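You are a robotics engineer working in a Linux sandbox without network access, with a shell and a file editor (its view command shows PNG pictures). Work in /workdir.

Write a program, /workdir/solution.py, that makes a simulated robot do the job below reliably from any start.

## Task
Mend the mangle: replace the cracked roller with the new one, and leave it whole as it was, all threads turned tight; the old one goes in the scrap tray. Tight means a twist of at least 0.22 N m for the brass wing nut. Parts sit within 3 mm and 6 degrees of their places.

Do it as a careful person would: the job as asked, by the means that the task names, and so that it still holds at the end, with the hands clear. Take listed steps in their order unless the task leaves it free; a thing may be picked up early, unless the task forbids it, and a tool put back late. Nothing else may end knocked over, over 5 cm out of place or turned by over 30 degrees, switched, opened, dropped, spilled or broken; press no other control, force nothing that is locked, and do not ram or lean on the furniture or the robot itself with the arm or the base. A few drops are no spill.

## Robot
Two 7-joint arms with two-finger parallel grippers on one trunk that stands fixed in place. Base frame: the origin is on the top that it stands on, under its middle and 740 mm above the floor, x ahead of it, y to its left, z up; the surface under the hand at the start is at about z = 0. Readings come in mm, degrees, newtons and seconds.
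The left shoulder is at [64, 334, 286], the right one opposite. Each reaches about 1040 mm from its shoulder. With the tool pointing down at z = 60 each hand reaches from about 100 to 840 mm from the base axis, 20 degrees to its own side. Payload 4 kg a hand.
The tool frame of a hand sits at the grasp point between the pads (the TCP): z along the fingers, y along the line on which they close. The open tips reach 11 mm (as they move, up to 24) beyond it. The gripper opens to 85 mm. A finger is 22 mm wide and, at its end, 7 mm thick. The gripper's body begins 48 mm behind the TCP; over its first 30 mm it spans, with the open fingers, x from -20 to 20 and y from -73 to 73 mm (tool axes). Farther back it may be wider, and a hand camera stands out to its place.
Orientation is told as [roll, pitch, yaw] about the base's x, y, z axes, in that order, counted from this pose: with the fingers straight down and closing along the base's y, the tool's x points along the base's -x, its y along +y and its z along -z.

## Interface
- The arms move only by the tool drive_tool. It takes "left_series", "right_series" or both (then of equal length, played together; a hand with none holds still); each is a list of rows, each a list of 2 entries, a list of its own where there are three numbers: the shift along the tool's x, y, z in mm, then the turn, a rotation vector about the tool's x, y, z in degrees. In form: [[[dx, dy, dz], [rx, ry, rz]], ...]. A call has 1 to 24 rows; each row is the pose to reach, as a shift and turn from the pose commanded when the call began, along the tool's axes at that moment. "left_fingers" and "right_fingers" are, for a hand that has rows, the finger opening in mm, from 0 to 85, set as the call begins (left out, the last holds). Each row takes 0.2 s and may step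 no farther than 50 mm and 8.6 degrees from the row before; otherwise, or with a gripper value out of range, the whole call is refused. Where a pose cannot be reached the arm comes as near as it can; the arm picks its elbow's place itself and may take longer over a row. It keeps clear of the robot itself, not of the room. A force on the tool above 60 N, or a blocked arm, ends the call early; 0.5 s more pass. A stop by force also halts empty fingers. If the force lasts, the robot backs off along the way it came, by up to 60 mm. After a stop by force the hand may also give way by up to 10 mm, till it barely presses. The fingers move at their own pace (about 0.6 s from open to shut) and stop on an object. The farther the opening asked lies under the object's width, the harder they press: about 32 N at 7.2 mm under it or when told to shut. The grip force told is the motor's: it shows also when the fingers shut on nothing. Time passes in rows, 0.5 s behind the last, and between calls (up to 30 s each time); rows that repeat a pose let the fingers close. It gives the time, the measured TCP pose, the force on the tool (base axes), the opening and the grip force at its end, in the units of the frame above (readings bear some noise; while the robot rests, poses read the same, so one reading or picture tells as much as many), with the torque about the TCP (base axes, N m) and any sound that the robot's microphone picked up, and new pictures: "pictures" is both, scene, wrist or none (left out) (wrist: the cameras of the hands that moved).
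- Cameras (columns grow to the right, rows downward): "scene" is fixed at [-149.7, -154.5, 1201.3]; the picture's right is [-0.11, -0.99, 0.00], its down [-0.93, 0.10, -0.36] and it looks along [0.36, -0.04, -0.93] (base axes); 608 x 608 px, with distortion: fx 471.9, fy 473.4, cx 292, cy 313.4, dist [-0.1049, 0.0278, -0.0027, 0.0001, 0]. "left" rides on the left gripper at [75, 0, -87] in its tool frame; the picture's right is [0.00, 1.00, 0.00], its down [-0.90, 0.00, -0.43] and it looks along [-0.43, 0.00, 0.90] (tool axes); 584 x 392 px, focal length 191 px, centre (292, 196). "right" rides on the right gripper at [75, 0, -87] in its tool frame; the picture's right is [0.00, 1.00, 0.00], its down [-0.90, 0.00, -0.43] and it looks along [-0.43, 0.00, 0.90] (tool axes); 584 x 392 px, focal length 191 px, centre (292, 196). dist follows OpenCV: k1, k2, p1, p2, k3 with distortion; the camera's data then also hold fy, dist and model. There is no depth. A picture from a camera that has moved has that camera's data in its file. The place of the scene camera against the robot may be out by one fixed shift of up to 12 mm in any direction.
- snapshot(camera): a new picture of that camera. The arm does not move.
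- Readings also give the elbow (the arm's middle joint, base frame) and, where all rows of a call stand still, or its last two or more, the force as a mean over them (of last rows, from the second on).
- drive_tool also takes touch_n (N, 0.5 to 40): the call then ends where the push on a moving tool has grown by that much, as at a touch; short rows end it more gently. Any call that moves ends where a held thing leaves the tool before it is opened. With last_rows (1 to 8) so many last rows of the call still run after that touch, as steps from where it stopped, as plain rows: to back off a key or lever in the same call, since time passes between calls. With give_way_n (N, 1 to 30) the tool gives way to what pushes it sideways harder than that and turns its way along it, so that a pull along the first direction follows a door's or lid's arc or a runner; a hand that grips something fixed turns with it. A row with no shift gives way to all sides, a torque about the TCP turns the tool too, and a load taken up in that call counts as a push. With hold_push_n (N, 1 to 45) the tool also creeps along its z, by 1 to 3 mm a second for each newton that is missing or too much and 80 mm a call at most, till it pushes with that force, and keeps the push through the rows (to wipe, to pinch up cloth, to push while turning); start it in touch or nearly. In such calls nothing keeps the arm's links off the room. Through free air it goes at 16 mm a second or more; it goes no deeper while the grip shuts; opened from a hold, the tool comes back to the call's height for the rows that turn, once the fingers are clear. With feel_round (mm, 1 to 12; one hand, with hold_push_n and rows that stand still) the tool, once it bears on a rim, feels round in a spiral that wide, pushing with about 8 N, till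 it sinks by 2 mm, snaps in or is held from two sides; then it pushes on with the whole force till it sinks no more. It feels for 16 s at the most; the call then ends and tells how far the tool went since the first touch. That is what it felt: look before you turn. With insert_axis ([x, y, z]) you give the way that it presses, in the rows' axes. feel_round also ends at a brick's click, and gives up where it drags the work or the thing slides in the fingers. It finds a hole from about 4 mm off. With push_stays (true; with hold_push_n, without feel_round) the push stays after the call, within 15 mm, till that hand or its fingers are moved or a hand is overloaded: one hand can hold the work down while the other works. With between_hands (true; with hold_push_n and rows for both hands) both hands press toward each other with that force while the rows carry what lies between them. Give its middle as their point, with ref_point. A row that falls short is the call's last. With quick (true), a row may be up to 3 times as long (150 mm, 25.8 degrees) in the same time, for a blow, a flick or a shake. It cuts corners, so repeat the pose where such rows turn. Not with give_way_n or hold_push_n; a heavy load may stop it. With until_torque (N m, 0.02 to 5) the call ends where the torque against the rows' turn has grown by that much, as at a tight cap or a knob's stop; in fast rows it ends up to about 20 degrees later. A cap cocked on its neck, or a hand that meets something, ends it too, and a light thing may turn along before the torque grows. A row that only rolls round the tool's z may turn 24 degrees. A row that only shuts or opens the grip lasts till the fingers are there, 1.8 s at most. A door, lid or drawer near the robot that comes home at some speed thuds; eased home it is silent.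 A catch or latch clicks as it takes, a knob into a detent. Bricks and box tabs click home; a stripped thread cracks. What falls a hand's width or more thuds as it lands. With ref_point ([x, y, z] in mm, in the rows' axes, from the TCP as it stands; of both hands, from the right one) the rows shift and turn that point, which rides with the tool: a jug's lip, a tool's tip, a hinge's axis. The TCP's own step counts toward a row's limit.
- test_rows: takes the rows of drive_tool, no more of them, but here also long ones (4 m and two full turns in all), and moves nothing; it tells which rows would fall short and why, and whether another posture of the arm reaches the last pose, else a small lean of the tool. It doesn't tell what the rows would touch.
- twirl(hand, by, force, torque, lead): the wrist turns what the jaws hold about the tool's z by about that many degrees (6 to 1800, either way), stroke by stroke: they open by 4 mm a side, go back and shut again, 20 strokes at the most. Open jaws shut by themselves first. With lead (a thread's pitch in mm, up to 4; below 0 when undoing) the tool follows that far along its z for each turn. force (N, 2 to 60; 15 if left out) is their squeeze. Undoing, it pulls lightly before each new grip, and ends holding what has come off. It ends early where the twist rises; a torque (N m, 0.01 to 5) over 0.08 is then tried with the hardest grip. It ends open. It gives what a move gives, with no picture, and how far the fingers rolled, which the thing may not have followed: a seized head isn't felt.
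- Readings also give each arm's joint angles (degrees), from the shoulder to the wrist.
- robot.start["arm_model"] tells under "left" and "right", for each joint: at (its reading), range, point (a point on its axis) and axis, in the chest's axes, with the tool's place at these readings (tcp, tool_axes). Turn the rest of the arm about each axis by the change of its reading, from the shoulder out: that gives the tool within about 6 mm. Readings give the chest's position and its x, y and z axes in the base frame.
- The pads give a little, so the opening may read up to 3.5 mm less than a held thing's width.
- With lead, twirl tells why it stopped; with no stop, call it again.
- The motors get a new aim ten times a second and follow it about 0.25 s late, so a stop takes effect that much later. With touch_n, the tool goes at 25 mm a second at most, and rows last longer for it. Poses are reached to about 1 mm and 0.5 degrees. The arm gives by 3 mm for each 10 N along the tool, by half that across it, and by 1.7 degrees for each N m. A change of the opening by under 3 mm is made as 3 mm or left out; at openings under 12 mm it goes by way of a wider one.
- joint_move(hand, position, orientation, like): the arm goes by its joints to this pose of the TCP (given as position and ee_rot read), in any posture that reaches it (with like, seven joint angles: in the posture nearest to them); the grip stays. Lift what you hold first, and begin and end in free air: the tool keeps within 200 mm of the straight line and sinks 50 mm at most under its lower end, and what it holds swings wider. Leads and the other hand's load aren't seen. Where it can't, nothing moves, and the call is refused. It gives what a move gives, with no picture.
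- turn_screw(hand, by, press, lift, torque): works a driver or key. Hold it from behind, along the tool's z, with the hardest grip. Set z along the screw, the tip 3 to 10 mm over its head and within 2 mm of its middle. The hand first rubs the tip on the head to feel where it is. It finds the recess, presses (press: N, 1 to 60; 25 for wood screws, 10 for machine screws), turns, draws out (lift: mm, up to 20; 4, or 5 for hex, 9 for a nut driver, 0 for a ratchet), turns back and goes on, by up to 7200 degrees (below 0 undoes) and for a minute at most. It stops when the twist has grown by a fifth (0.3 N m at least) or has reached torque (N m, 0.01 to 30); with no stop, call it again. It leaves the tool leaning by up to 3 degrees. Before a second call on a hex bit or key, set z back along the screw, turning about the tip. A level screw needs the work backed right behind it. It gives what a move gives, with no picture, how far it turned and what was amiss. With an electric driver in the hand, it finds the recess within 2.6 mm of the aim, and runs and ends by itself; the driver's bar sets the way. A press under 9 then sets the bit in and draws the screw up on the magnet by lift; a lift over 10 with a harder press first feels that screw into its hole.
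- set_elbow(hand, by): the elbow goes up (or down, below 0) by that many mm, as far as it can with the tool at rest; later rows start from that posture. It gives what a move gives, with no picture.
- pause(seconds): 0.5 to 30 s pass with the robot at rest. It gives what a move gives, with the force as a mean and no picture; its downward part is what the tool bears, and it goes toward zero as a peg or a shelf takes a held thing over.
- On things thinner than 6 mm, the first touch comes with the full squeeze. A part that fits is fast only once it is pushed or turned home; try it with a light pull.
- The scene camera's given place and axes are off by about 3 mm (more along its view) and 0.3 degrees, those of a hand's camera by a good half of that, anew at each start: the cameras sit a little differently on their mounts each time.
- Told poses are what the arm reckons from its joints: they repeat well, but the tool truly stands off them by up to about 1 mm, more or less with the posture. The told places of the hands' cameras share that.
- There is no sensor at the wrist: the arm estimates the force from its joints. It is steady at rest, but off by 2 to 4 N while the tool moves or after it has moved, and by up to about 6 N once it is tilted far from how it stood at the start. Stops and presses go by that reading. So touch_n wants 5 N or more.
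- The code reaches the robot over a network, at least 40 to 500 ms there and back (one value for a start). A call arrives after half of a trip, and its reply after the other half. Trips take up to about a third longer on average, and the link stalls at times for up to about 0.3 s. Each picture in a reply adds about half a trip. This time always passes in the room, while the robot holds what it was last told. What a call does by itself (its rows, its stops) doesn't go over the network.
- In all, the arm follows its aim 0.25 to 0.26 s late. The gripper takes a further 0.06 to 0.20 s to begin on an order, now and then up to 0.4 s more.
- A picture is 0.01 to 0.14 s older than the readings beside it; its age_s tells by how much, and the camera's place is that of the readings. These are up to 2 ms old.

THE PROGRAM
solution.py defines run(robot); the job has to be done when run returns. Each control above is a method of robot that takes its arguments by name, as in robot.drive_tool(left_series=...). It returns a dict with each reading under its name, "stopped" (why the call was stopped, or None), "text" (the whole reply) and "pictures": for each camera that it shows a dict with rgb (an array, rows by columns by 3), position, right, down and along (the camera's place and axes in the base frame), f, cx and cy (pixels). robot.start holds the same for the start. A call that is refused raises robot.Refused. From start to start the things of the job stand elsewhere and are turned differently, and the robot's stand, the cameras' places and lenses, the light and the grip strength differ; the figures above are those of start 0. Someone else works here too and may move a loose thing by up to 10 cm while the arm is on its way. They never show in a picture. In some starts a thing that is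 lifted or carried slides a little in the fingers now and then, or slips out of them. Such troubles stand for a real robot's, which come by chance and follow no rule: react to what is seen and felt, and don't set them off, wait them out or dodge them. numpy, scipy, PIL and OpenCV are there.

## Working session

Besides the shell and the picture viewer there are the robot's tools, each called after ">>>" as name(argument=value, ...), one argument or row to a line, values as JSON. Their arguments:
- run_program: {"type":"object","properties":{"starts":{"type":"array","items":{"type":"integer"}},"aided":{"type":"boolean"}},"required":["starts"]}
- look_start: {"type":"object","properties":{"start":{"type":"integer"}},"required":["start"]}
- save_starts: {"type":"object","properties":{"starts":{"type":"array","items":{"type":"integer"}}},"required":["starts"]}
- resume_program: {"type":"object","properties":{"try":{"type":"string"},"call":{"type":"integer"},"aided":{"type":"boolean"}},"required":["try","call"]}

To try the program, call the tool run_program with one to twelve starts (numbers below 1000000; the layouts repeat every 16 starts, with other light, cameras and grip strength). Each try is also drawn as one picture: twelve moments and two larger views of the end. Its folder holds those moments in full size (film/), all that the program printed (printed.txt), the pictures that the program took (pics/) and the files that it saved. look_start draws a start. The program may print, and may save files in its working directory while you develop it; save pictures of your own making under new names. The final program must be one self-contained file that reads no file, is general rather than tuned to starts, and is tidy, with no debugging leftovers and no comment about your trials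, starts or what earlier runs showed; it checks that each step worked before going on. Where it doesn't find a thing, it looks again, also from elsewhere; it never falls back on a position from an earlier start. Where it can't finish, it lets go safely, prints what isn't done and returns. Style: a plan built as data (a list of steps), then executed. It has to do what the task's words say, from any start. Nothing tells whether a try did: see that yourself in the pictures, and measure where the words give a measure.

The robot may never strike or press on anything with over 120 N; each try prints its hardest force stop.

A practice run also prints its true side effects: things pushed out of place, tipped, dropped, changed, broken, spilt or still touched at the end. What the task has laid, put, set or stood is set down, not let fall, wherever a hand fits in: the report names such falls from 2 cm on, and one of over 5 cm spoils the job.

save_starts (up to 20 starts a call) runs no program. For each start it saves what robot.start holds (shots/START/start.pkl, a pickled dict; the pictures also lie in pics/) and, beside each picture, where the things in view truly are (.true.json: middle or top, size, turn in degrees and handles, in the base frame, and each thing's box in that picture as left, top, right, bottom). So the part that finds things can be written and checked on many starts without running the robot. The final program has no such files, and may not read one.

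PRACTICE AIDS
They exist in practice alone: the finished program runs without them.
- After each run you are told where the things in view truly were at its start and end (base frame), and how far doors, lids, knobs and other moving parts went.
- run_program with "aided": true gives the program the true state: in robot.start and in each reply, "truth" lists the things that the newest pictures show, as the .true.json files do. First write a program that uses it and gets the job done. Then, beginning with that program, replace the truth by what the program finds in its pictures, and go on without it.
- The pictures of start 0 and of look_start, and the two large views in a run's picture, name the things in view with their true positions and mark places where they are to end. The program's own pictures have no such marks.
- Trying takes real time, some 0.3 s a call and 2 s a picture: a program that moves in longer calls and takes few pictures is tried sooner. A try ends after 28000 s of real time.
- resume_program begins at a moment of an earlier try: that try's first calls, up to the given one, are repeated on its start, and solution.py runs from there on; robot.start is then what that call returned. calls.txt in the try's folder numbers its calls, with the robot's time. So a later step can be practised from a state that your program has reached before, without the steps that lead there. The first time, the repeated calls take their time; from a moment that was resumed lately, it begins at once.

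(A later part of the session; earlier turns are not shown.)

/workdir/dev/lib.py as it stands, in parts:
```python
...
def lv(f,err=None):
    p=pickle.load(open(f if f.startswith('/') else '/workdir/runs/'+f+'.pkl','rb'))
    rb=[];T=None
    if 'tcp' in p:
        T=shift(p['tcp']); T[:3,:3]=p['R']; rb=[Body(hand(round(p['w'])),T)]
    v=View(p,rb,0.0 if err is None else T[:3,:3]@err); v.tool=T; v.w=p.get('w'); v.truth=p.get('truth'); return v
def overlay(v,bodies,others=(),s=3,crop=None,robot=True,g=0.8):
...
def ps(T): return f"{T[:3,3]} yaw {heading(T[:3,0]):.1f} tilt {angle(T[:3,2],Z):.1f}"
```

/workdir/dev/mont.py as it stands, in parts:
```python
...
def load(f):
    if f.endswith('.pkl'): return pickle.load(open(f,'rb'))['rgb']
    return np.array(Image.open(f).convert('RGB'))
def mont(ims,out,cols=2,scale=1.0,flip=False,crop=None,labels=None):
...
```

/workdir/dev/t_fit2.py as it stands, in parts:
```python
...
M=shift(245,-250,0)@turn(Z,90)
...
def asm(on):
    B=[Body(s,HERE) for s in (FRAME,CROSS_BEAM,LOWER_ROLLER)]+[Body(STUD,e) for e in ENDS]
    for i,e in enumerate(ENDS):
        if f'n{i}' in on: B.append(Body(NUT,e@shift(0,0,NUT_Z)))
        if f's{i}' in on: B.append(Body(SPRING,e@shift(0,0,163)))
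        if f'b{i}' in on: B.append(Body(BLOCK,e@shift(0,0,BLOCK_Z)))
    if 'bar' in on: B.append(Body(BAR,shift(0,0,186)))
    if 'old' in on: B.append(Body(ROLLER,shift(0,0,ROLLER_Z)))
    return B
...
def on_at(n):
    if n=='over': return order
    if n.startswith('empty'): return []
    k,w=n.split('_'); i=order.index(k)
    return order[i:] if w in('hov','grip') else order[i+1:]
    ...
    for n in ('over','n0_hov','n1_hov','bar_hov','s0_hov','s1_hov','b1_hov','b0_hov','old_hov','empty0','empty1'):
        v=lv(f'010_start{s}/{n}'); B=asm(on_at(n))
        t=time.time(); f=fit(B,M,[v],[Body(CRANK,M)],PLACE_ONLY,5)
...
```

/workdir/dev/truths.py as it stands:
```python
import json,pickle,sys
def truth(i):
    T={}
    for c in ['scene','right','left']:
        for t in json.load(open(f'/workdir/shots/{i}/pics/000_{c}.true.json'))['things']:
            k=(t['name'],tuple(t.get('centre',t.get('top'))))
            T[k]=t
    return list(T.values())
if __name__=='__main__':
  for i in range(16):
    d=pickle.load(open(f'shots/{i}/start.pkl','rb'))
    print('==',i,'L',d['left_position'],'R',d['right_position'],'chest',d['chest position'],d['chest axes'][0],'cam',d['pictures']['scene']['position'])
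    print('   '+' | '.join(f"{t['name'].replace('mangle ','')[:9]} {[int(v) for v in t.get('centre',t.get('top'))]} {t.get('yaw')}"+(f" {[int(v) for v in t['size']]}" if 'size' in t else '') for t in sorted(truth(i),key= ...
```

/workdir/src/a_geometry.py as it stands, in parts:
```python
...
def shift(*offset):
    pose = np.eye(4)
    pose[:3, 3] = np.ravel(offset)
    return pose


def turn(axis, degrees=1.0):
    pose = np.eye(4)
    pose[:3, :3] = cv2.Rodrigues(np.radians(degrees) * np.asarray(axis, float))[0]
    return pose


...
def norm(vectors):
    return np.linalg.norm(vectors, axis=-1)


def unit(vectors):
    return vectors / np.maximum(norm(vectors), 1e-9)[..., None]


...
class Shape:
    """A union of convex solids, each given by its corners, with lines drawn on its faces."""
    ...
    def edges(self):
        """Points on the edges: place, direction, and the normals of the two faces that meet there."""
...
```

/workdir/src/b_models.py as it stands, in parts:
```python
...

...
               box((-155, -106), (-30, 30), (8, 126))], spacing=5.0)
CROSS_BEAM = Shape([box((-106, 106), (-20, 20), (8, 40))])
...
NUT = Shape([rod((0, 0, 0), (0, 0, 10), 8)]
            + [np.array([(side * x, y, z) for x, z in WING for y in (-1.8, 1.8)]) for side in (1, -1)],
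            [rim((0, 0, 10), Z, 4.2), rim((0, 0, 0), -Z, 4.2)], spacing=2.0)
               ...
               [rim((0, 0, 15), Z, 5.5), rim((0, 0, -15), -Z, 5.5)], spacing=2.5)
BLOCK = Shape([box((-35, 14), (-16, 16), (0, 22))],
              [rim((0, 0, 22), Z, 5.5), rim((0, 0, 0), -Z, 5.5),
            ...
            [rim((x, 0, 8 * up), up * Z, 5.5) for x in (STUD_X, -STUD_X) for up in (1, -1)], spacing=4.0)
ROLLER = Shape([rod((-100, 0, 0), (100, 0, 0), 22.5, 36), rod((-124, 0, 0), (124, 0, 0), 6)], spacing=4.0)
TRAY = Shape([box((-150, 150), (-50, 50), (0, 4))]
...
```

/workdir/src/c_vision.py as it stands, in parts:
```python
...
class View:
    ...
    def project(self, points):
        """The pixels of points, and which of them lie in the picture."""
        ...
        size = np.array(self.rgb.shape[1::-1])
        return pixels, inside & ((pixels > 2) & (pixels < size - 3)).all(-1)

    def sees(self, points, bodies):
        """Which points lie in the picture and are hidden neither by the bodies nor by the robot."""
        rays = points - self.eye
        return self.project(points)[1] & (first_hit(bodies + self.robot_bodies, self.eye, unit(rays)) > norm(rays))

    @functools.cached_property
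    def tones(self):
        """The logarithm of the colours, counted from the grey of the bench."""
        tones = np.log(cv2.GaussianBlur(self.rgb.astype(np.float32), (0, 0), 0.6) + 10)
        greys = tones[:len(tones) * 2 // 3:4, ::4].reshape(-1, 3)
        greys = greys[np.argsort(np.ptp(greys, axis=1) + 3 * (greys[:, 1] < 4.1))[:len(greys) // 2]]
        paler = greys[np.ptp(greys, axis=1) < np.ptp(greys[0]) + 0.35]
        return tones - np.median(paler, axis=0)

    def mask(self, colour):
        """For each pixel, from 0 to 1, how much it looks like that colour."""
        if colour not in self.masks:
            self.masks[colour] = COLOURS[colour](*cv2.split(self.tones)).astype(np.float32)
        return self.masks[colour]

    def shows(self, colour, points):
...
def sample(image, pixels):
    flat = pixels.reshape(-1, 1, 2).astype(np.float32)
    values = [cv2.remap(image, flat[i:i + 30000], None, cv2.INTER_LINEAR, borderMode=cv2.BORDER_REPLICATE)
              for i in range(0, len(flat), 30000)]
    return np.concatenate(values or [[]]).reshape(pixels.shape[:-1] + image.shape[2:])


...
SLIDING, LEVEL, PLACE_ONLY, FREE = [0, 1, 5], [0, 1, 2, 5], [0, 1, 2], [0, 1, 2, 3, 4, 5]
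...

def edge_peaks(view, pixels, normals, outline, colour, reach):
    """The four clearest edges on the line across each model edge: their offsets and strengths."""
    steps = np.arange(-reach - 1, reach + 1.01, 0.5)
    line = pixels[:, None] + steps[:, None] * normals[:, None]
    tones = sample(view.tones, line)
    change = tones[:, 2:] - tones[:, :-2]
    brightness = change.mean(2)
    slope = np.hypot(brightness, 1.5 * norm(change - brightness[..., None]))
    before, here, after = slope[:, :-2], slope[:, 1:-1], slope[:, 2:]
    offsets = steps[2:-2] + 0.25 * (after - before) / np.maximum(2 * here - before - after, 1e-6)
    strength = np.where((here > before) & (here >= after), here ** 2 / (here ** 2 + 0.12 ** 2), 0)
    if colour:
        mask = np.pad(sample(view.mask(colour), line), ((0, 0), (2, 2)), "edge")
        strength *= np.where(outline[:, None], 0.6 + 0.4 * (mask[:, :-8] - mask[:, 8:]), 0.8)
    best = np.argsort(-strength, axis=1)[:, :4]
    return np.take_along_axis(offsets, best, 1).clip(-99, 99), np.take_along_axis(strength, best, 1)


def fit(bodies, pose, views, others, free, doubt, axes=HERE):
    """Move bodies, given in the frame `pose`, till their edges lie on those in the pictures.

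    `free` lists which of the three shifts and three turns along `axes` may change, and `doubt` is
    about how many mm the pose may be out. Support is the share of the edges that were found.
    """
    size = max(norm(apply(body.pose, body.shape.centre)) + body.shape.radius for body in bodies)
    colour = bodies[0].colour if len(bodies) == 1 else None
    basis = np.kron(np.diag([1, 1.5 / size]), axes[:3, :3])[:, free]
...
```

View /workdir/dev/a.png

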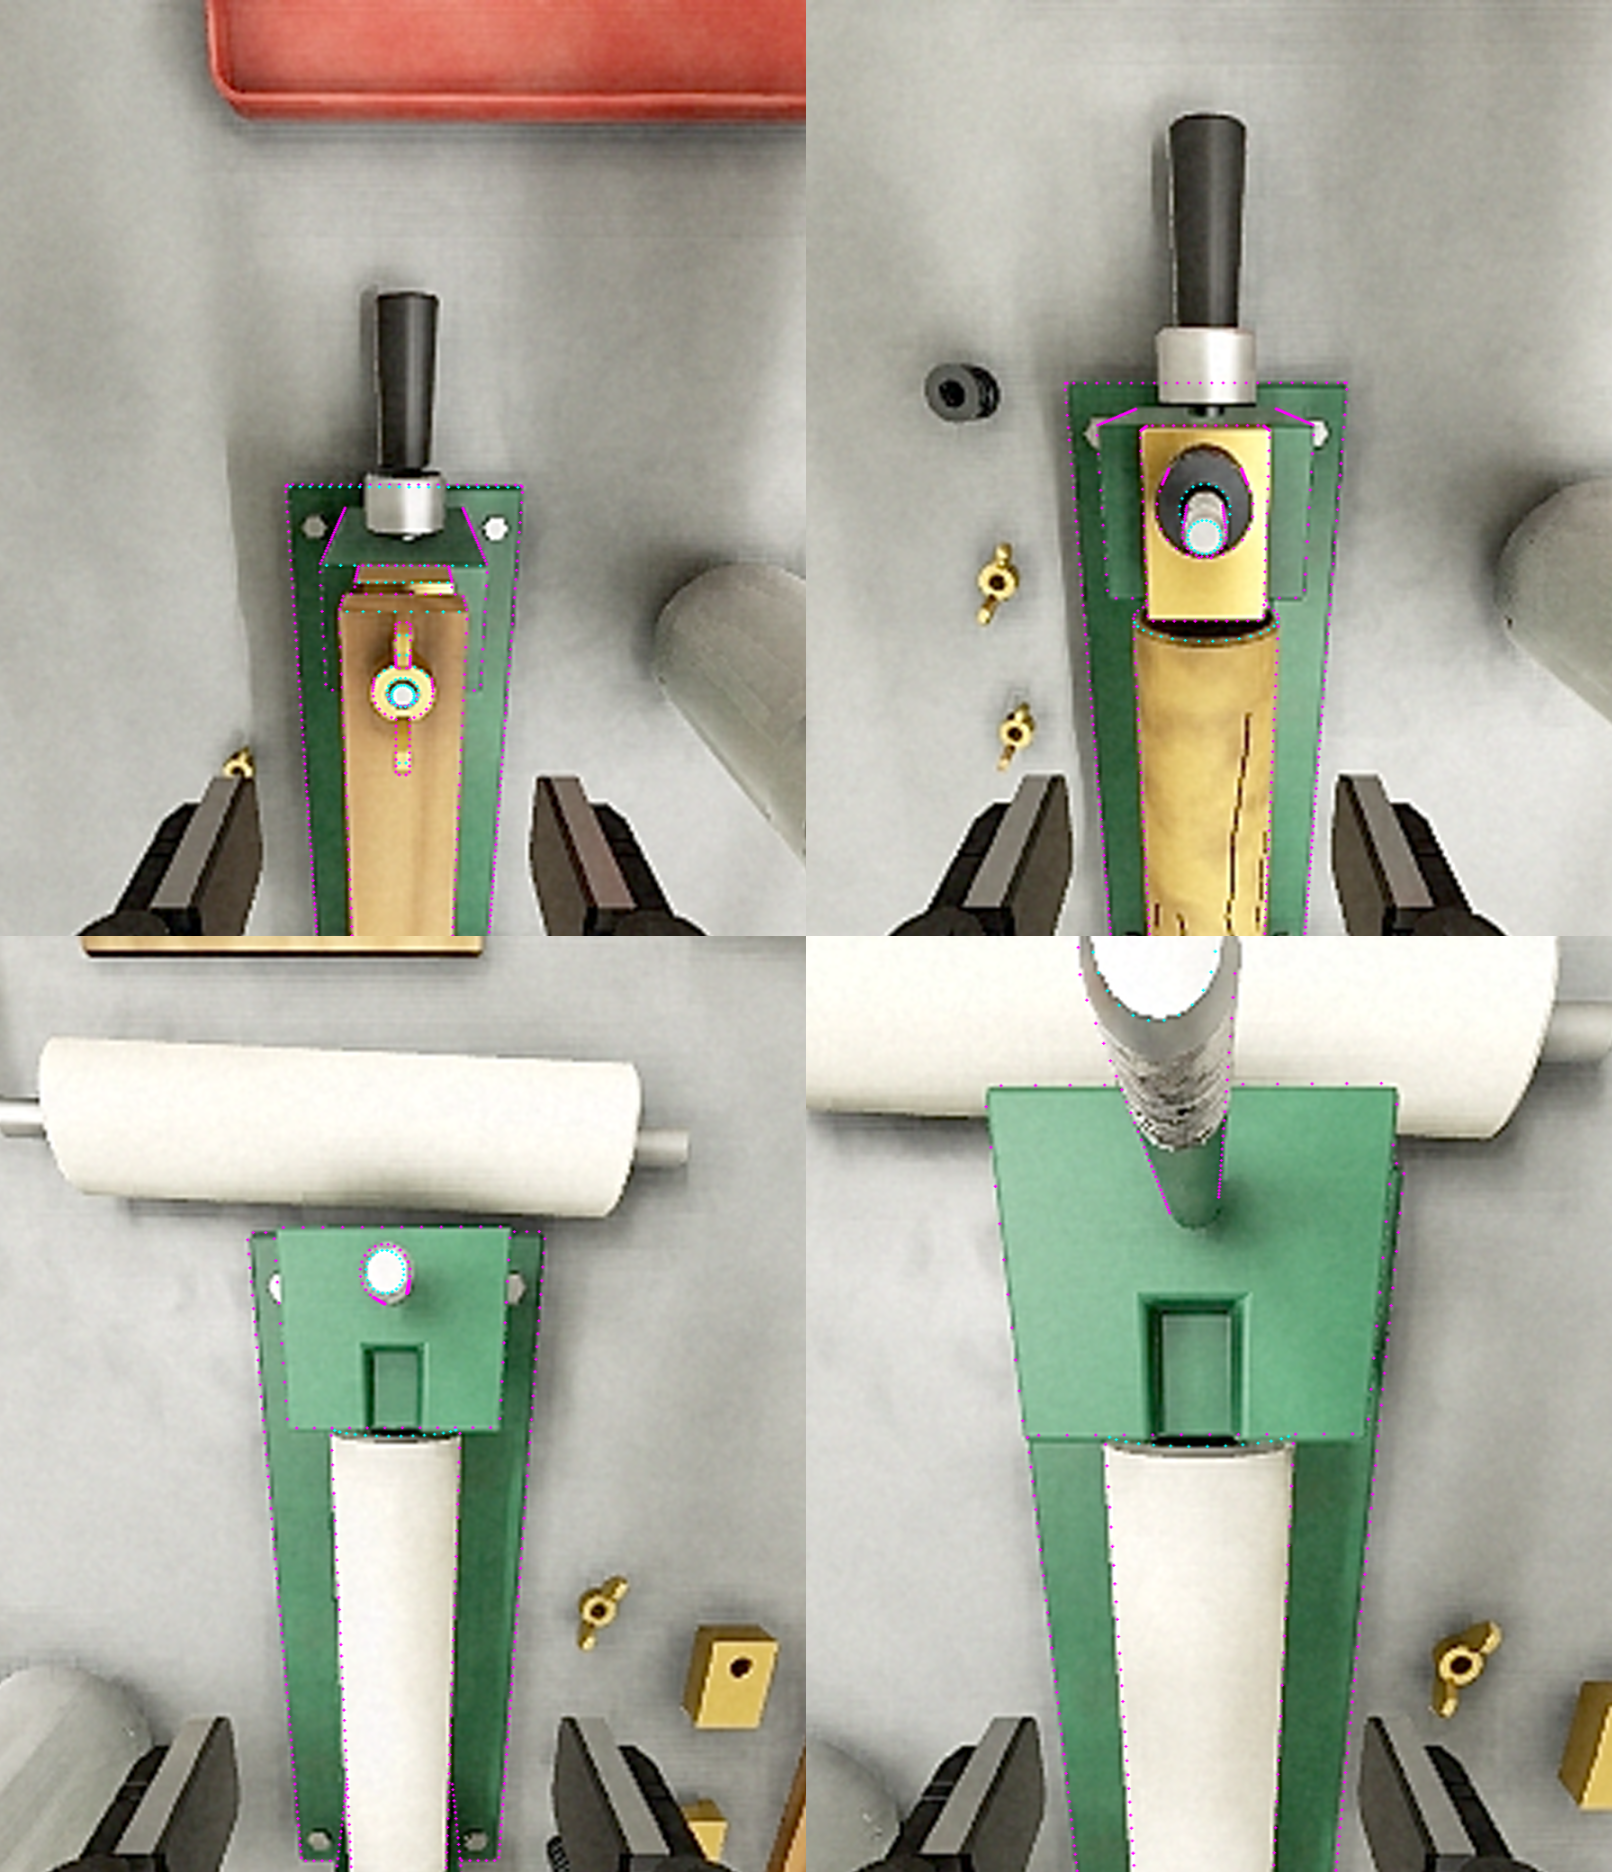

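```bash
cd /workdir; python - <<'E'
s=open('src/c_vision.py').read()
a=s.index('def edge_peaks'); b=s.index('def fit(')
s=s[:a]+'''def contrast(change):
    """The size of a change of colour, in which hue counts for more than brightness."""
    brightness = change.mean(-1)
    return np.hypot(brightness, 1.5 * norm(change - brightness[..., None]))


def edge_peaks(view, pixels, normals, outline, colour, reach):
    """The four clearest edges on the line across each model edge: their offsets and strengths."""
    steps = np.arange(-reach - 2, reach + 2.01, 0.5)
    line = pixels[:, None] + steps[:, None] * normals[:, None]
    colours, tones = sample(view.smooth, line), sample(view.tones, line)
    slope = contrast(colours[:, 4:-2] - colours[:, 2:-4])
    before, here, after = slope[:, :-2], slope[:, 1:-1], slope[:, 2:]
    offsets = steps[4:-4] + 0.25 * (after - before) / np.maximum(2 * here - before - after, 1e-6)
    jump = contrast(tones[:, 6:-2] - tones[:, 2:-6]) ** 2
    strength = np.where((here > before) & (here >= after), jump / (jump + 0.15 ** 2), 0)
    if colour:
        mask = sample(view.mask(colour), line)
        strength *= np.where(outline[:, None], 0.6 + 0.4 * np.clip(3 * (mask[:, :-8] - mask[:, 8:]), -1, 1), 0.8)
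    best = np.argsort(-strength, axis=1)[:, :4]
    return np.take_along_axis(offsets, best, 1).clip(-99, 99), np.take_along_axis(strength, best, 1)


'''+s[b:]
s=s.replace('''    @functools.cached_property
    def tones(self):
        """The logarithm of the colours, counted from the grey of the bench."""
        tones = np.log(cv2.GaussianBlur(self.rgb.astype(np.float32), (0, 0), 0.6) + 10)''','''    @functools.cached_property
    def smooth(self):
        return cv2.GaussianBlur(self.rgb.astype(np.float32), (0, 0), 0.6)

    @functools.cached_property
    def tones(self):
        """The logarithm of the colours, counted from the grey of the bench."""
        tones = np.log(self.smooth + 14)''')
open('src/c_vision.py','w').write(s)
E
cat > dev/t_ba.py <<'E'
import sys; sys.path.insert(0,'/workdir/dev')
from t_fit2 import *
names={id(v):k for k,v in list(globals().items()) if isinstance(v,Shape)}
def vis(view,bodies,others):
    out=[]
    for shape,pose,_ in bodies:
        P,A,F,S=shape.edges
        points,along,first,second=shape.edges@pose[:3,:3].T; points=points+pose[:3,3]
        te=unit(view.eye-points); fa=np.array([(first*te).sum(1),(second*te).sum(1)]); bend=(first*second).sum(1)
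        ol=(fa.min(0)<=0)&(fa.max(0)>0); cr=(fa.min(0)>0.12)&((bend<0.75)|(bend>0.9999))
        k=np.flatnonzero(ol|cr); k=k[view.sees(points[k]+0.4*unit(first+second)[k],bodies+others)]
        for i in k:
            def key(n,p):
                nm=names[id(shape)]
                if nm in('ROLLER','LOWER_ROLLER') and abs(n[0])<.5: return (nm,'r',round(np.hypot(p[1],p[2])))
                if nm in('STUD','SPRING') and abs(n[2])<.3: return (nm,'r',round(np.hypot(p[1],p[0])+.1))
                a=np.argmax(abs(n))
                if nm=='NUT' and abs(n[2])<.01 and abs(np.hypot(p[0],p[1])-8)<.3: return (nm,'r',8)
                if abs(n[a])<.999: return None
                return (nm,'xyz'[a],round(abs(p[a]),1))
            if bend[i]>0.9999: d=[]
            elif bend[i]>0.9: d=[(key(F[i],P[i]),unit(first[i]+second[i]))]
            else: d=[(key(F[i],P[i]),first[i]),(key(S[i],P[i]),second[i])]
            out.append((points[i],along[i],unit(first[i]+second[i]),d))
    return out
data=[]
starts=(0,6,10,13,14,20)
for si,s in enumerate(starts):
    for n in ('over','n0_hov','n1_hov','bar_hov','s0_hov','s1_hov','b1_hov','b0_hov','old_hov','empty0','empty1','empty2','s0_grip','s1_grip','n0_left','n1_left','b1_left','s1_left'):
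        if s==14 and n in('b0_hov','old_hov','empty0','empty1','empty2','b1_left'): continue
        v=lv(f'010_start{s}/{n}'); B=asm(on_at(n))
        f=fit(B,M,[v],[Body(CRANK,M)],PLACE_ONLY,5); dp=f.pose[:3,3]-M[:3,3]
        o=vis(v,[Body(b.shape,f.pose@b.pose) for b in B],[Body(CRANK,M)])
        pts=np.array([x[0] for x in o]); al=np.array([x[1] for x in o])
        px,ah=v.project(np.stack([pts,pts+al]))[0]; nr=unit((ah-px)[:,::-1]*[1,-1])
        pull=((v.project(pts+np.eye(3)[:,None]*.1)[0]-px)*nr).sum(2).T/.1
        off,st=edge_peaks(v,px,nr,np.ones(len(px),bool),None,4)
        data.append((si,v,pts,pull,off+(pull@dp)[:,None],st,[x[3] for x in o],dp,n))
keys=sorted({k for d in data for x in d[6] for k,_ in x if k}); ki={k:i for i,k in enumerate(keys)}
nk=len(keys); N=nk+6*6+3*len(data); J=[];O=[];S=[];P0=[]
for vi,(si,v,pts,pull,off,st,ds,dp,n) in enumerate(data):
    j=np.zeros((len(pts),N),np.float32)
    for i,d in enumerate(ds):
        for k,nn in d:
            if k: j[i,ki[k]]+=pull[i]@nn
    R=v.tool[:3,:3]
    j[:,nk+6*si:nk+6*si+3]=pull@R; j[:,nk+6*si+3:nk+6*si+6]=np.cross(pts-v.eye,pull)@R*np.pi/180
    j[:,nk+36+3*vi:nk+39+3*vi]=pull
    J.append(j);O.append(off);S.append(st);P0.append(pull@dp)
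J,O,S,pred=map(np.concatenate,(J,O,S,P0))
known={('BAR','z',8.0),('BAR','y',17.0),('BAR','x',160.0),('BLOCK','z',22.0),('BLOCK','z',0.0),('FRAME','z',126.0),('FRAME','z',0.0),('SPRING','z',15.0),('BLOCK','y',16.0)}
prior=np.r_[[0.1 if k in known else 3 for k in keys],[3,3,3,.2,.2,.2]*6,[.5]*(3*len(data))]
for sp in (1.5,1.2,1,.8,.7,.6,.5,.5,.5,.5):
    m=S*np.exp(-.5*((O-pred[:,None])/sp)**2); w=m*S/(m.sum(1,keepdims=True)+.3)/1.0
    H=(J.T*w.sum(1).astype(np.float32))@J+np.diag(1/prior**2); x=np.linalg.solve(H,J.T@(w*O).sum(1).astype(np.float32)); pred=J@x.astype(np.float32)
sd=np.sqrt(np.diag(np.linalg.inv(H)))
print('; '.join(f"{k[0]} {k[1]}{k[2]}: {x[i]:+.1f}({sd[i]:.1f})" for k,i in ki.items() if sd[i]<1.5))
print(x[nk:nk+36].reshape(6,6))
for vi,d in enumerate(data):
    if d[0] in(1,5) and 'hov' in d[8]: print(starts[d[0]],d[8],x[nk+36+3*vi:nk+39+3*vi],end=' | ')
E
python dev/t_ba.py
```

```text
BAR x160.0: -0.2(0.1); BAR y17.0: -0.1(0.0); BAR z8.0: -0.2(0.1); BLOCK x14.0: -0.7(0.1); BLOCK x35.0: +0.2(0.1); BLOCK y16.0: +0.1(0.0); BLOCK z0.0: +0.2(0.1); BLOCK z22.0: +0.0(0.1); CROSS_BEAM y20.0: -1.4(0.2); CROSS_BEAM z40.0: -0.4(0.2); FRAME x106.0: +0.8(0.1); FRAME x155.0: -0.2(0.0); FRAME x165.0: -0.4(0.1); FRAME y30.0: -0.4(0.0); FRAME y60.0: -0.2(0.0); FRAME z0.0: -0.4(0.1); FRAME z8.0: -2.0(0.1); FRAME z126.0: -0.1(0.1); LOWER_ROLLER r62: +0.9(0.1); LOWER_ROLLER r64: +0.6(0.1); LOWER_ROLLER r66: +0.4(0.3); LOWER_ROLLER r68: +0.6(0.1); LOWER_ROLLER r70: +0.4(0.2); LOWER_ROLLER r73: +0.5(0.2); LOWER_ROLLER r75: +1.0(0.2); LOWER_ROLLER r77: +0.4(0.3); LOWER_ROLLER r81: +0.3(0.3); LOWER_ROLLER r83: +0.2(0.2); LOWER_ROLLER r85: +0.4(0.3); LOWER_ROLLER r87: +0.3(0.0); LOWER_ROLLER r88: +0.3(0.2); LOWER_ROLLER r92: +0.3(0.2); LOWER_ROLLER r95: +0.4(0.3); LOWER_ROLLER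 r97: +0.4(0.3); LOWER_ROLLER r99: +0.5(0.3); LOWER_ROLLER r101: +0.5(0.3); LOWER_ROLLER r102: +0.5(0.3); LOWER_ROLLER x100.0: -1.7(0.1); NUT r8: +0.2(0.1); NUT x7.0: +0.6(0.2); NUT y1.8: +0.2(0.0); NUT z10.0: +0.8(0.2); ROLLER r6: -0.5(0.4); ROLLER r22: +0.2(0.0); ROLLER x100.0: +0.6(0.1); ROLLER x124.0: +0.4(0.5); SPRING r11: -0.1(0.0); SPRING z15.0: +0.0(0.1); STUD r4: -0.1(0.0); STUD z206.0: +0.2(0.1)
[[-0.63 -0.27  5.07 -0.03  0.11 -0.04]
 [-0.11 -1.11  0.73 -0.01 -0.06  0.21]
 [-0.02 -0.04  0.69  0.02  0.09 -0.31]
 [ 0.85  0.56 -0.98 -0.13  0.08 -0.07]
 [-1.06  0.29 -0.91  0.07  0.03  0.27]
 [ 1.18 -2.11 -2.19 -0.1  -0.01  0.41]]
6 n0_hov [ 0.18 -0.81 -0.18] | 6 n1_hov [-0.57 -0.43 -0.15] | 6 bar_hov [-0.18 -0.18 -0.09] | 6 s0_hov [ 0.52 -0.43 -0.16] | 6 s1_hov [-0.31 -0.45 -0.26] | 6 b1_hov [0.69 0.11 0.03] | 6 b0_hov [ 0.03 -0.03  0.17] | 6 old_hov [-0.28  0.34 -0.08] | 20 n0_hov [ 0.93  0.66 -0.18] | 20 n1_hov [0.79 0.34 0.02] | 20 bar_hov [-0.23  0.07 -0.1 ] | 20 s0_hov [ 0.39  0.17 -0.03] | 20 s1_hov [ 0.99  0.42 -0.03] | 20 b1_hov [ 0.9  -0.38  0.15] | 20 b0_hov [0.78 0.49 0.04] | 20 old_hov [0.52 0.39 0.02] | 
```

```bash
cd /workdir; python - <<'E'
s=open('src/b_models.py').read()
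s=s.replace('''FRAME = Shape([box((-165, 165), (-60, 60), (0, 8)), box((106, 155), (-30, 30), (8, 126)),
               box((-155, -106), (-30, 30), (8, 126))], spacing=5.0)
CROSS_BEAM = Shape([box((-106, 106), (-20, 20), (8, 40))])''','''FRAME = Shape([box((-165, 165), (-60, 60), (0, 6)), box((105, 155), (-30, 30), (6, 126)),
               box((-155, -105), (-30, 30), (6, 126))], spacing=5.0)
CROSS_BEAM = Shape([box((-105, 105), (-19, 19), (6, 40))])''')
s=s.replace("rod((-100, 0, 0), (100, 0, 0), 22.5, 36)","rod((-100.5, 0, 0), (100.5, 0, 0), 22.5, 36)")
s=s.replace("box((-35, 14), (-16, 16), (0, 22))","box((-35, 13.6), (-16, 16), (0, 22))")
open('src/b_models.py','w').write(s)
E
grep -n "FRAME =" -A3 src/b_models.py; cat > dev/t_nut.py <<'E'
import sys; sys.path.insert(0,'/workdir/dev')
from lib import *
ims=[]
for s,e in((6,[-.1,-1.1,.7]),(10,[0,0,.7])):
  for n in ('b0_left','b0_open','b1_left','b1_open','s0_left','s0_open','n1_left','n0_open','bar_left'):
    v=lv(f'010_start{s}/{n}',-np.array(e))
    for t in v.truth:
        if 'nut' in t['name']:
            T=shift(*t['centre'][:2],0)@turn(Z,t['yaw'])
            if norm(T[:3,3]-v.eye)>175 or not v.sees(T[None,:3,3]+[0,0,10],[])[0]: continue
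            f=fit([Body(NUT,HERE,'yellow')],T,[v],[],SLIDING,3)
            if len(ims)<15: ims.append(overlay(v,[Body(NUT,f.pose)],s=4,crop=42,g=0.7)); print(s,n,ps(T),ps(f.pose),round(f.support,2))
mont(ims,'/workdir/dev/a.png',5)
E
python dev/t_nut.py
```

```text
50:FRAME = Shape([box((-165, 165), (-60, 60), (0, 6)), box((105, 155), (-30, 30), (6, 126)),
51-               box((-155, -105), (-30, 30), (6, 126))], spacing=5.0)
52-CROSS_BEAM = Shape([box((-105, 105), (-19, 19), (6, 40))])
53-LOWER_ROLLER = Shape([rod((-100, 0, 80), (100, 0, 80), 22.5, 36)], spacing=5.0)
6 b0_left [ 345. -248.    0.] yaw 67.0 tilt 0.0 [ 344.83 -248.5     0.  ] yaw 66.8 tilt 0.0 0.54
6 b0_open [ 345. -248.    0.] yaw 67.0 tilt 0.0 [ 344.66 -249.04    0.  ] yaw 67.1 tilt 0.0 0.54
6 s0_open [ 344. -329.    0.] yaw 68.0 tilt 0.0 [ 343.98 -329.65    0.  ] yaw 67.4 tilt 0.0 0.74
6 n1_left [ 344. -329.    0.] yaw 68.0 tilt 0.0 [ 344.21 -329.97    0.  ] yaw 67.6 tilt 0.0 0.76
6 n0_open [ 345. -248.    0.] yaw 67.0 tilt 0.0 [ 345.42 -249.46    0.  ] yaw 67.7 tilt 0.0 0.63
10 b0_left [ 345. -251.    0.] yaw 67.0 tilt 0.0 [ 344.65 -250.36    0.  ] yaw 67.0 tilt 0.0 0.56
10 b0_open [ 345. -251.    0.] yaw 67.0 tilt 0.0 [ 344.87 -250.86    0.  ] yaw 66.6 tilt 0.0 0.59
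10 s0_open [ 347. -330.    0.] yaw 67.0 tilt 0.0 [ 347.05 -329.53    0.  ] yaw 67.6 tilt 0.0 0.73
10 n1_left [ 347. -330.    0.] yaw 67.0 tilt 0.0 [ 347.04 -329.95    0.  ] yaw 67.9 tilt 0.0 0.7
10 n0_open [ 345. -251.    0.] yaw 67.0 tilt 0.0 [ 345.46 -251.19    0.  ] yaw 67.5 tilt 0.0 0.58
```

View /workdir/dev/a.png

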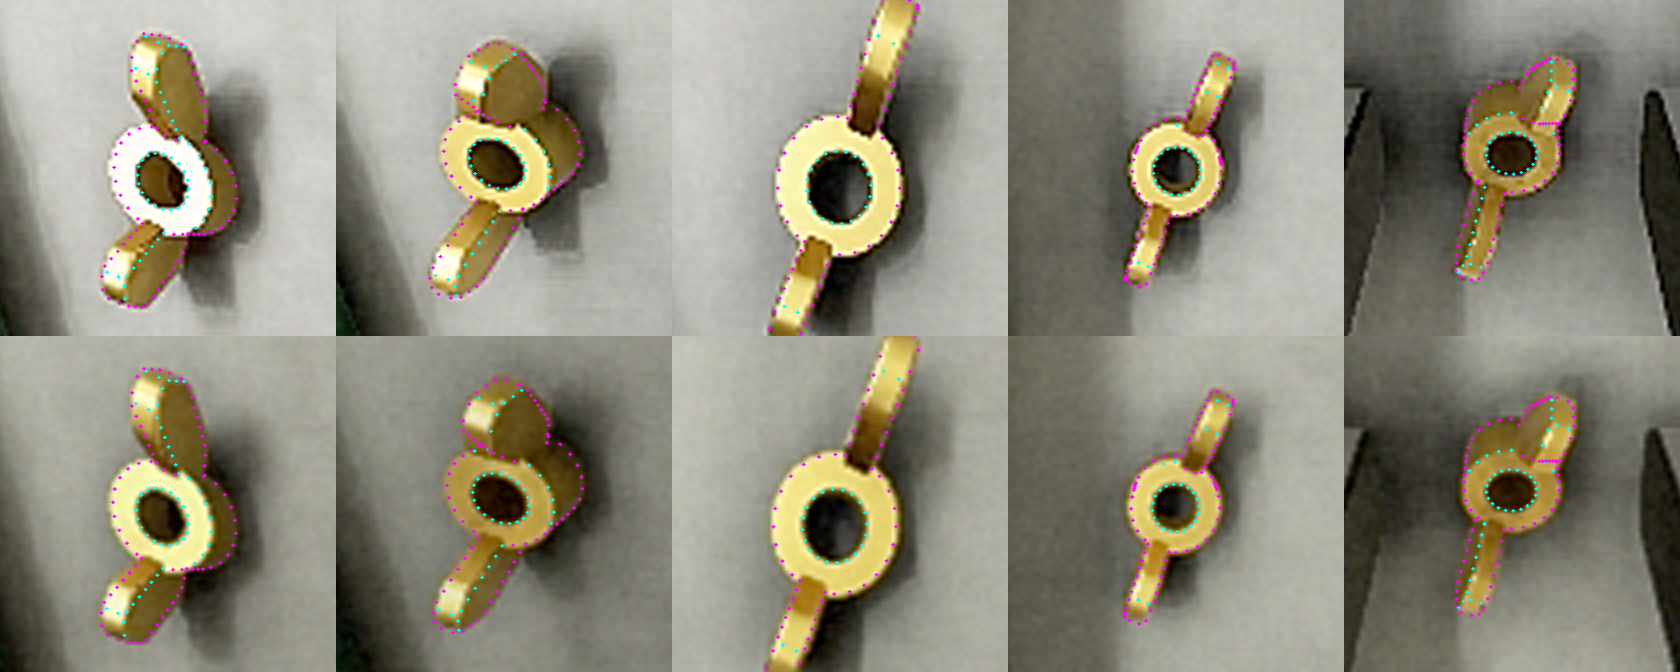

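```bash
cd /workdir; grep -E "^(jm|turn)" runs/010_start6/printed.txt | sed -E 's/F \[.*g [0-9.]+//' | head -14; python - <<'E'
import pickle
d=pickle.load(open('shots/2/start.pkl','rb'))
print([k for k in d.keys()])
print(d['arm_model']['right']); print(d['arm_model']['left'])
print(d['chest position'],d['chest axes'])
for i in range(16):
    d=pickle.load(open(f'shots/{i}/start.pkl','rb')); print(i,d['left_position'],d['left_ee_rot'],[round(a) for a in d['left_joint angles']],d['right_position'],[round(a) for a in d['right_joint angles']])
import sys; sys.path.insert(0,'dev')
from truths import truth
for i in range(16): print(i,[(t['centre'],t['yaw']) for t in truth(i) if 'leaf' in t['name']],end=' ')
E
```

```text
jm t 16.3 p [330.4, -300.1, 399.6] r [-0.1, 0.0, 179.9]  [10.4, -5.9, 3.8, 95.1, 0.3, 90.8, -6.7] ..
turn 0 0.5 t 26.5 p [245.1, -111.0, 220.7] r [0.0, 0.1, -90.0]  [-12.1, 45.1, -103.6, 118.9, 44.6, 78.7, -17.8] ..
turn 5 0.5 t 66.2 p [245.0, -110.7, 223.0] r [-0.2, 0.2, -89.8]  [-15.1, 37.7, -98.5, 118.5, 39.1, 72.4, -9.1] ..
turn 11 0.6 t 114.1 p [245.2, -110.4, 226.9] r [-0.1, 0.0, -89.7]  [-12.8, 43.6, -103.4, 118.0, 43.1, 78.5, -15.7] ..
turn 12 3.3 t 121.9 p [245.6, -110.1, 230.9] r [-0.4, 0.3, -89.8]  [-15.1, 39.5, -100.9, 117.4, 39.8, 75.3, -10.5] ..
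turn 0 0.7 t 147.2 p [244.2, -391.7, 221.1] r [0.2, -0.3, -90.1]  [-68.9, 65.5, -133.8, 131.5, 42.4, 101.6, 12.4] ..
turn 5 0.3 t 183.9 p [244.2, -391.5, 223.4] r [0.2, -0.2, -90.1]  [-78.0, 57.6, -128.2, 131.0, 41.9, 92.6, 24.3] ..
turn 11 0.7 t 228.6 p [244.1, -391.3, 227.0] r [0.1, -0.1, -90.0]  [-79.1, 56.6, -128.0, 130.4, 41.3, 92.0, 26.0] ..
turn 12 3.5 t 236.0 p [244.6, -391.7, 230.6] r [0.4, -0.2, -90.2]  [-79.6, 56.2, -128.4, 130.0, 41.0, 92.1, 26.3] ..
['stopped', 'text', 'clock', 'left_position', 'left_ee_rot', 'left_wrist_force', 'left_ft_torque', 'left_grip_width', 'left_grasp_force', 'left_joint angles', 'left_elbow', 'right_position', 'right_ee_rot', 'right_wrist_force', 'right_ft_torque', 'right_grip_width', 'right_grasp_force', 'right_joint angles', 'right_elbow', 'chest position', 'chest axes', 'pictures', 'arm_model']
{'at': [53.31, 26.96, 2.44, 59.55, -1.09, 93.43, 128.78], 'range': [[-175.0, 175.0], [-126.0, 126.0], [-175.0, 175.0], [2.0, 145.0], [-175.0, 175.0], [-117.0, 117.0], [-175.0, 175.0]], 'point': [[60.0, -330.0, -128.3], [64.3, -333.2, 0.0], [126.4, -260.5, 187.6], [178.4, -180.1, 375.0], [303.8, -13.9, 387.6], [369.9, 68.6, 394.1], [370.0, 68.9, 226.7]], 'axis': [[0.0, 0.0, 1.0], [-0.8019, 0.5974, 0.0], [-0.2708, -0.3635, -0.8914], [-0.7785, 0.6273, -0.0193], [-0.6253, -0.778, -0.0614], [-0.7794, 0.6265, -0.0003], [-0.0012, -0.001, 1.0]], 'slides': [False, False, False, False, False, False, False], 'tcp': [370.1, 69.0, 84.6], 'tool_axes': [[-1.0, 0.0003, -0.0012], [0.0003, 1.0, 0.001], [0.0012, 0.001, -1.0]]}
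{'at': [-50.11, -13.02, -24.66, 81.93, -5.72, 109.59, -155.91], 'range': [[-175.0, 175.0], [-126.0, 126.0], [-175.0, 175.0], [2.0, 145.0], [-175.0, 175.0], [-117.0, 117.0], [-175.0, 175.0]], 'point': [[60.0, 330.0, -128.3], [55.9, 333.4, 0.0], [20.6, 301.2, 205.0], [-7.0, 259.1, 409.4], [174.8, 333.3, 479.5], [265.8, 373.8, 515.5], [266.6, 374.0, 348.1]], 'axis': [[0.0, 0.0, -1.0], [-0.7673, 0.6413, 0.0], [-0.1445, -0.1729, 0.9743], [-0.4367, 0.8947, 0.094], [0.8589, 0.3835, 0.3395], [-0.4078, 0.9131, 0.0002], [0.004, 0.002, -1.0]], 'slides': [False, False, False, False, False, False, False], 'tcp': [267.1, 374.3, 206.0], 'tool_axes': [[-1.0, 0.0004, -0.004], [0.0004, 1.0, 0.002], [0.004, 0.002, -1.0]]}
[0.0, -0.1, 285.9] [[1.0, 0.0004, 0.0], [-0.0004, 1.0, 0.0], [0.0, 0.0, 1.0]]
0 [457.9, -41.5, 370.0] [0.0, 0.0, 0.0] [43, 34, 1, 48, 0, 98, 137] [259.3, -272.4, 490.0] [68, -17, 31, 84, 9, 110, 146]
1 [459.7, -9.4, 370.4] [-0.1, 0.0, 0.1] [42, 30, 3, 54, -2, 95, 141] [277.4, -367.3, 497.8] [-69, -14, -38, 79, -9, 111, -152]
2 [267.2, 374.3, 491.9] [0.1, -0.2, 0.0] [-50, -13, -25, 82, -6, 110, -156] [370.1, 69.3, 370.4] [53, 27, 2, 60, -1, 93, 129]
3 [370.6, -65.3, 407.1] [0.0, 0.0, 0.0] [51, 28, -1, 52, 0, 100, 128] [370.5, -519.2, 400.7] [-2, 7, 35, 83, -4, 91, -144]
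4 [454.3, -75.6, 369.2] [0.0, -0.2, -0.1] [43, 38, -8, 41, 6, 101, 132] [424.7, -447.6, 432.3] [30, 15, 67, 74, -14, 100, -146]
5 [453.6, -74.0, 370.2] [0.0, 0.0, 0.0] [48, 37, 8, 42, -5, 101, 137] [317.2, -441.2, 440.7] [-40, -4, -14, 86, -1, 98, -155]
6 [456.5, -55.1, 370.0] [0.0, 0.0, 0.0] [42, 35, -6, 46, 3, 99, 134] [386.1, -428.8, 450.3] [39, 6, 64, 77, -5, 100, -156]
7 [454.0, -72.3, 369.9] [0.0, 0.0, 0.0] [42, 38, -9, 42, 6, 101, 132] [325.1, -435.4, 433.4] [-38, -3, -14, 86, -1, 97, -156]
8 [460.1, -6.4, 369.9] [0.0, 0.0, 0.0] [34, 31, -13, 54, 7, 95, 136] [271.8, -371.0, 495.2] [-69, -15, -37, 80, -9, 111, -150]
9 [455.7, -60.1, 369.7] [0.0, 0.0, 0.1] [41, 36, -9, 44, 6, 100, 132] [347.9, -417.4, 438.2] [-114, -8, -82, 82, -8, 99, -149]
10 [454.7, -69.4, 369.8] [0.0, 0.0, 0.1] [42, 37, -9, 42, 6, 101, 132] [257.4, -381.0, 495.6] [-70, -16, -33, 81, -9, 112, -146]
11 [257.9, 274.4, 486.6] [-0.1, -0.1, 0.1] [63, -17, 29, 85, 8, 110, 147] [459.7, 14.7, 370.0] [40, 31, 0, 54, 0, 96, 139]
12 [460.2, -9.4, 370.1] [-0.1, -0.1, 0.1] [39, 30, -2, 54, 1, 95, 139] [391.0, -489.4, 426.3] [12, 8, 47, 78, -6, 96, -147]
13 [376.1, -19.5, 440.8] [-0.1, 0.0, 0.0] [28, 28, -40, 51, 18, 106, 120] [316.7, -441.3, 445.2] [-40, -4, -14, 85, -1, 99, -155]
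14 [459.7, -16.8, 403.0] [0.0, 0.0, 0.1] [39, 32, -4, 45, 2, 103, 138] [277.1, -365.8, 481.9] [-72, -16, -39, 83, -10, 109, -149]
15 [454.4, -69.2, 369.9] [0.0, 0.0, 0.1] [43, 37, -6, 43, 4, 100, 133] [411.2, -436.2, 428.2] [35, 11, 67, 78, -10, 98, -150]
0 [([476.0, 173.0, 133.0], -90.0)] 1 [([382.0, 183.0, 133.0], -93.0)] 2 [] 3 [([449.0, 70.0, 133.0], -84.0)] 4 [([474.0, 50.0, 133.0], -93.0)] 5 [([439.0, 69.0, 133.0], -89.0)] 6 [([438.0, 220.0, 133.0], -90.0)] 7 [([361.0, 242.0, 133.0], -87.0)] 8 [([415.0, 220.0, 133.0], -89.0)] 9 [([449.0, 200.0, 133.0], -90.0)] 10 [([495.0, 186.0, 133.0], -91.0)] 11 [] 12 [([481.0, 17.0, 133.0], -86.0)] 13 [([453.0, 147.0, 133.0], -88.0)] 14 [([458.0, 113.0, 133.0], -95.0)] 15 [([499.0, 200.0, 133.0], -90.0)] 
```

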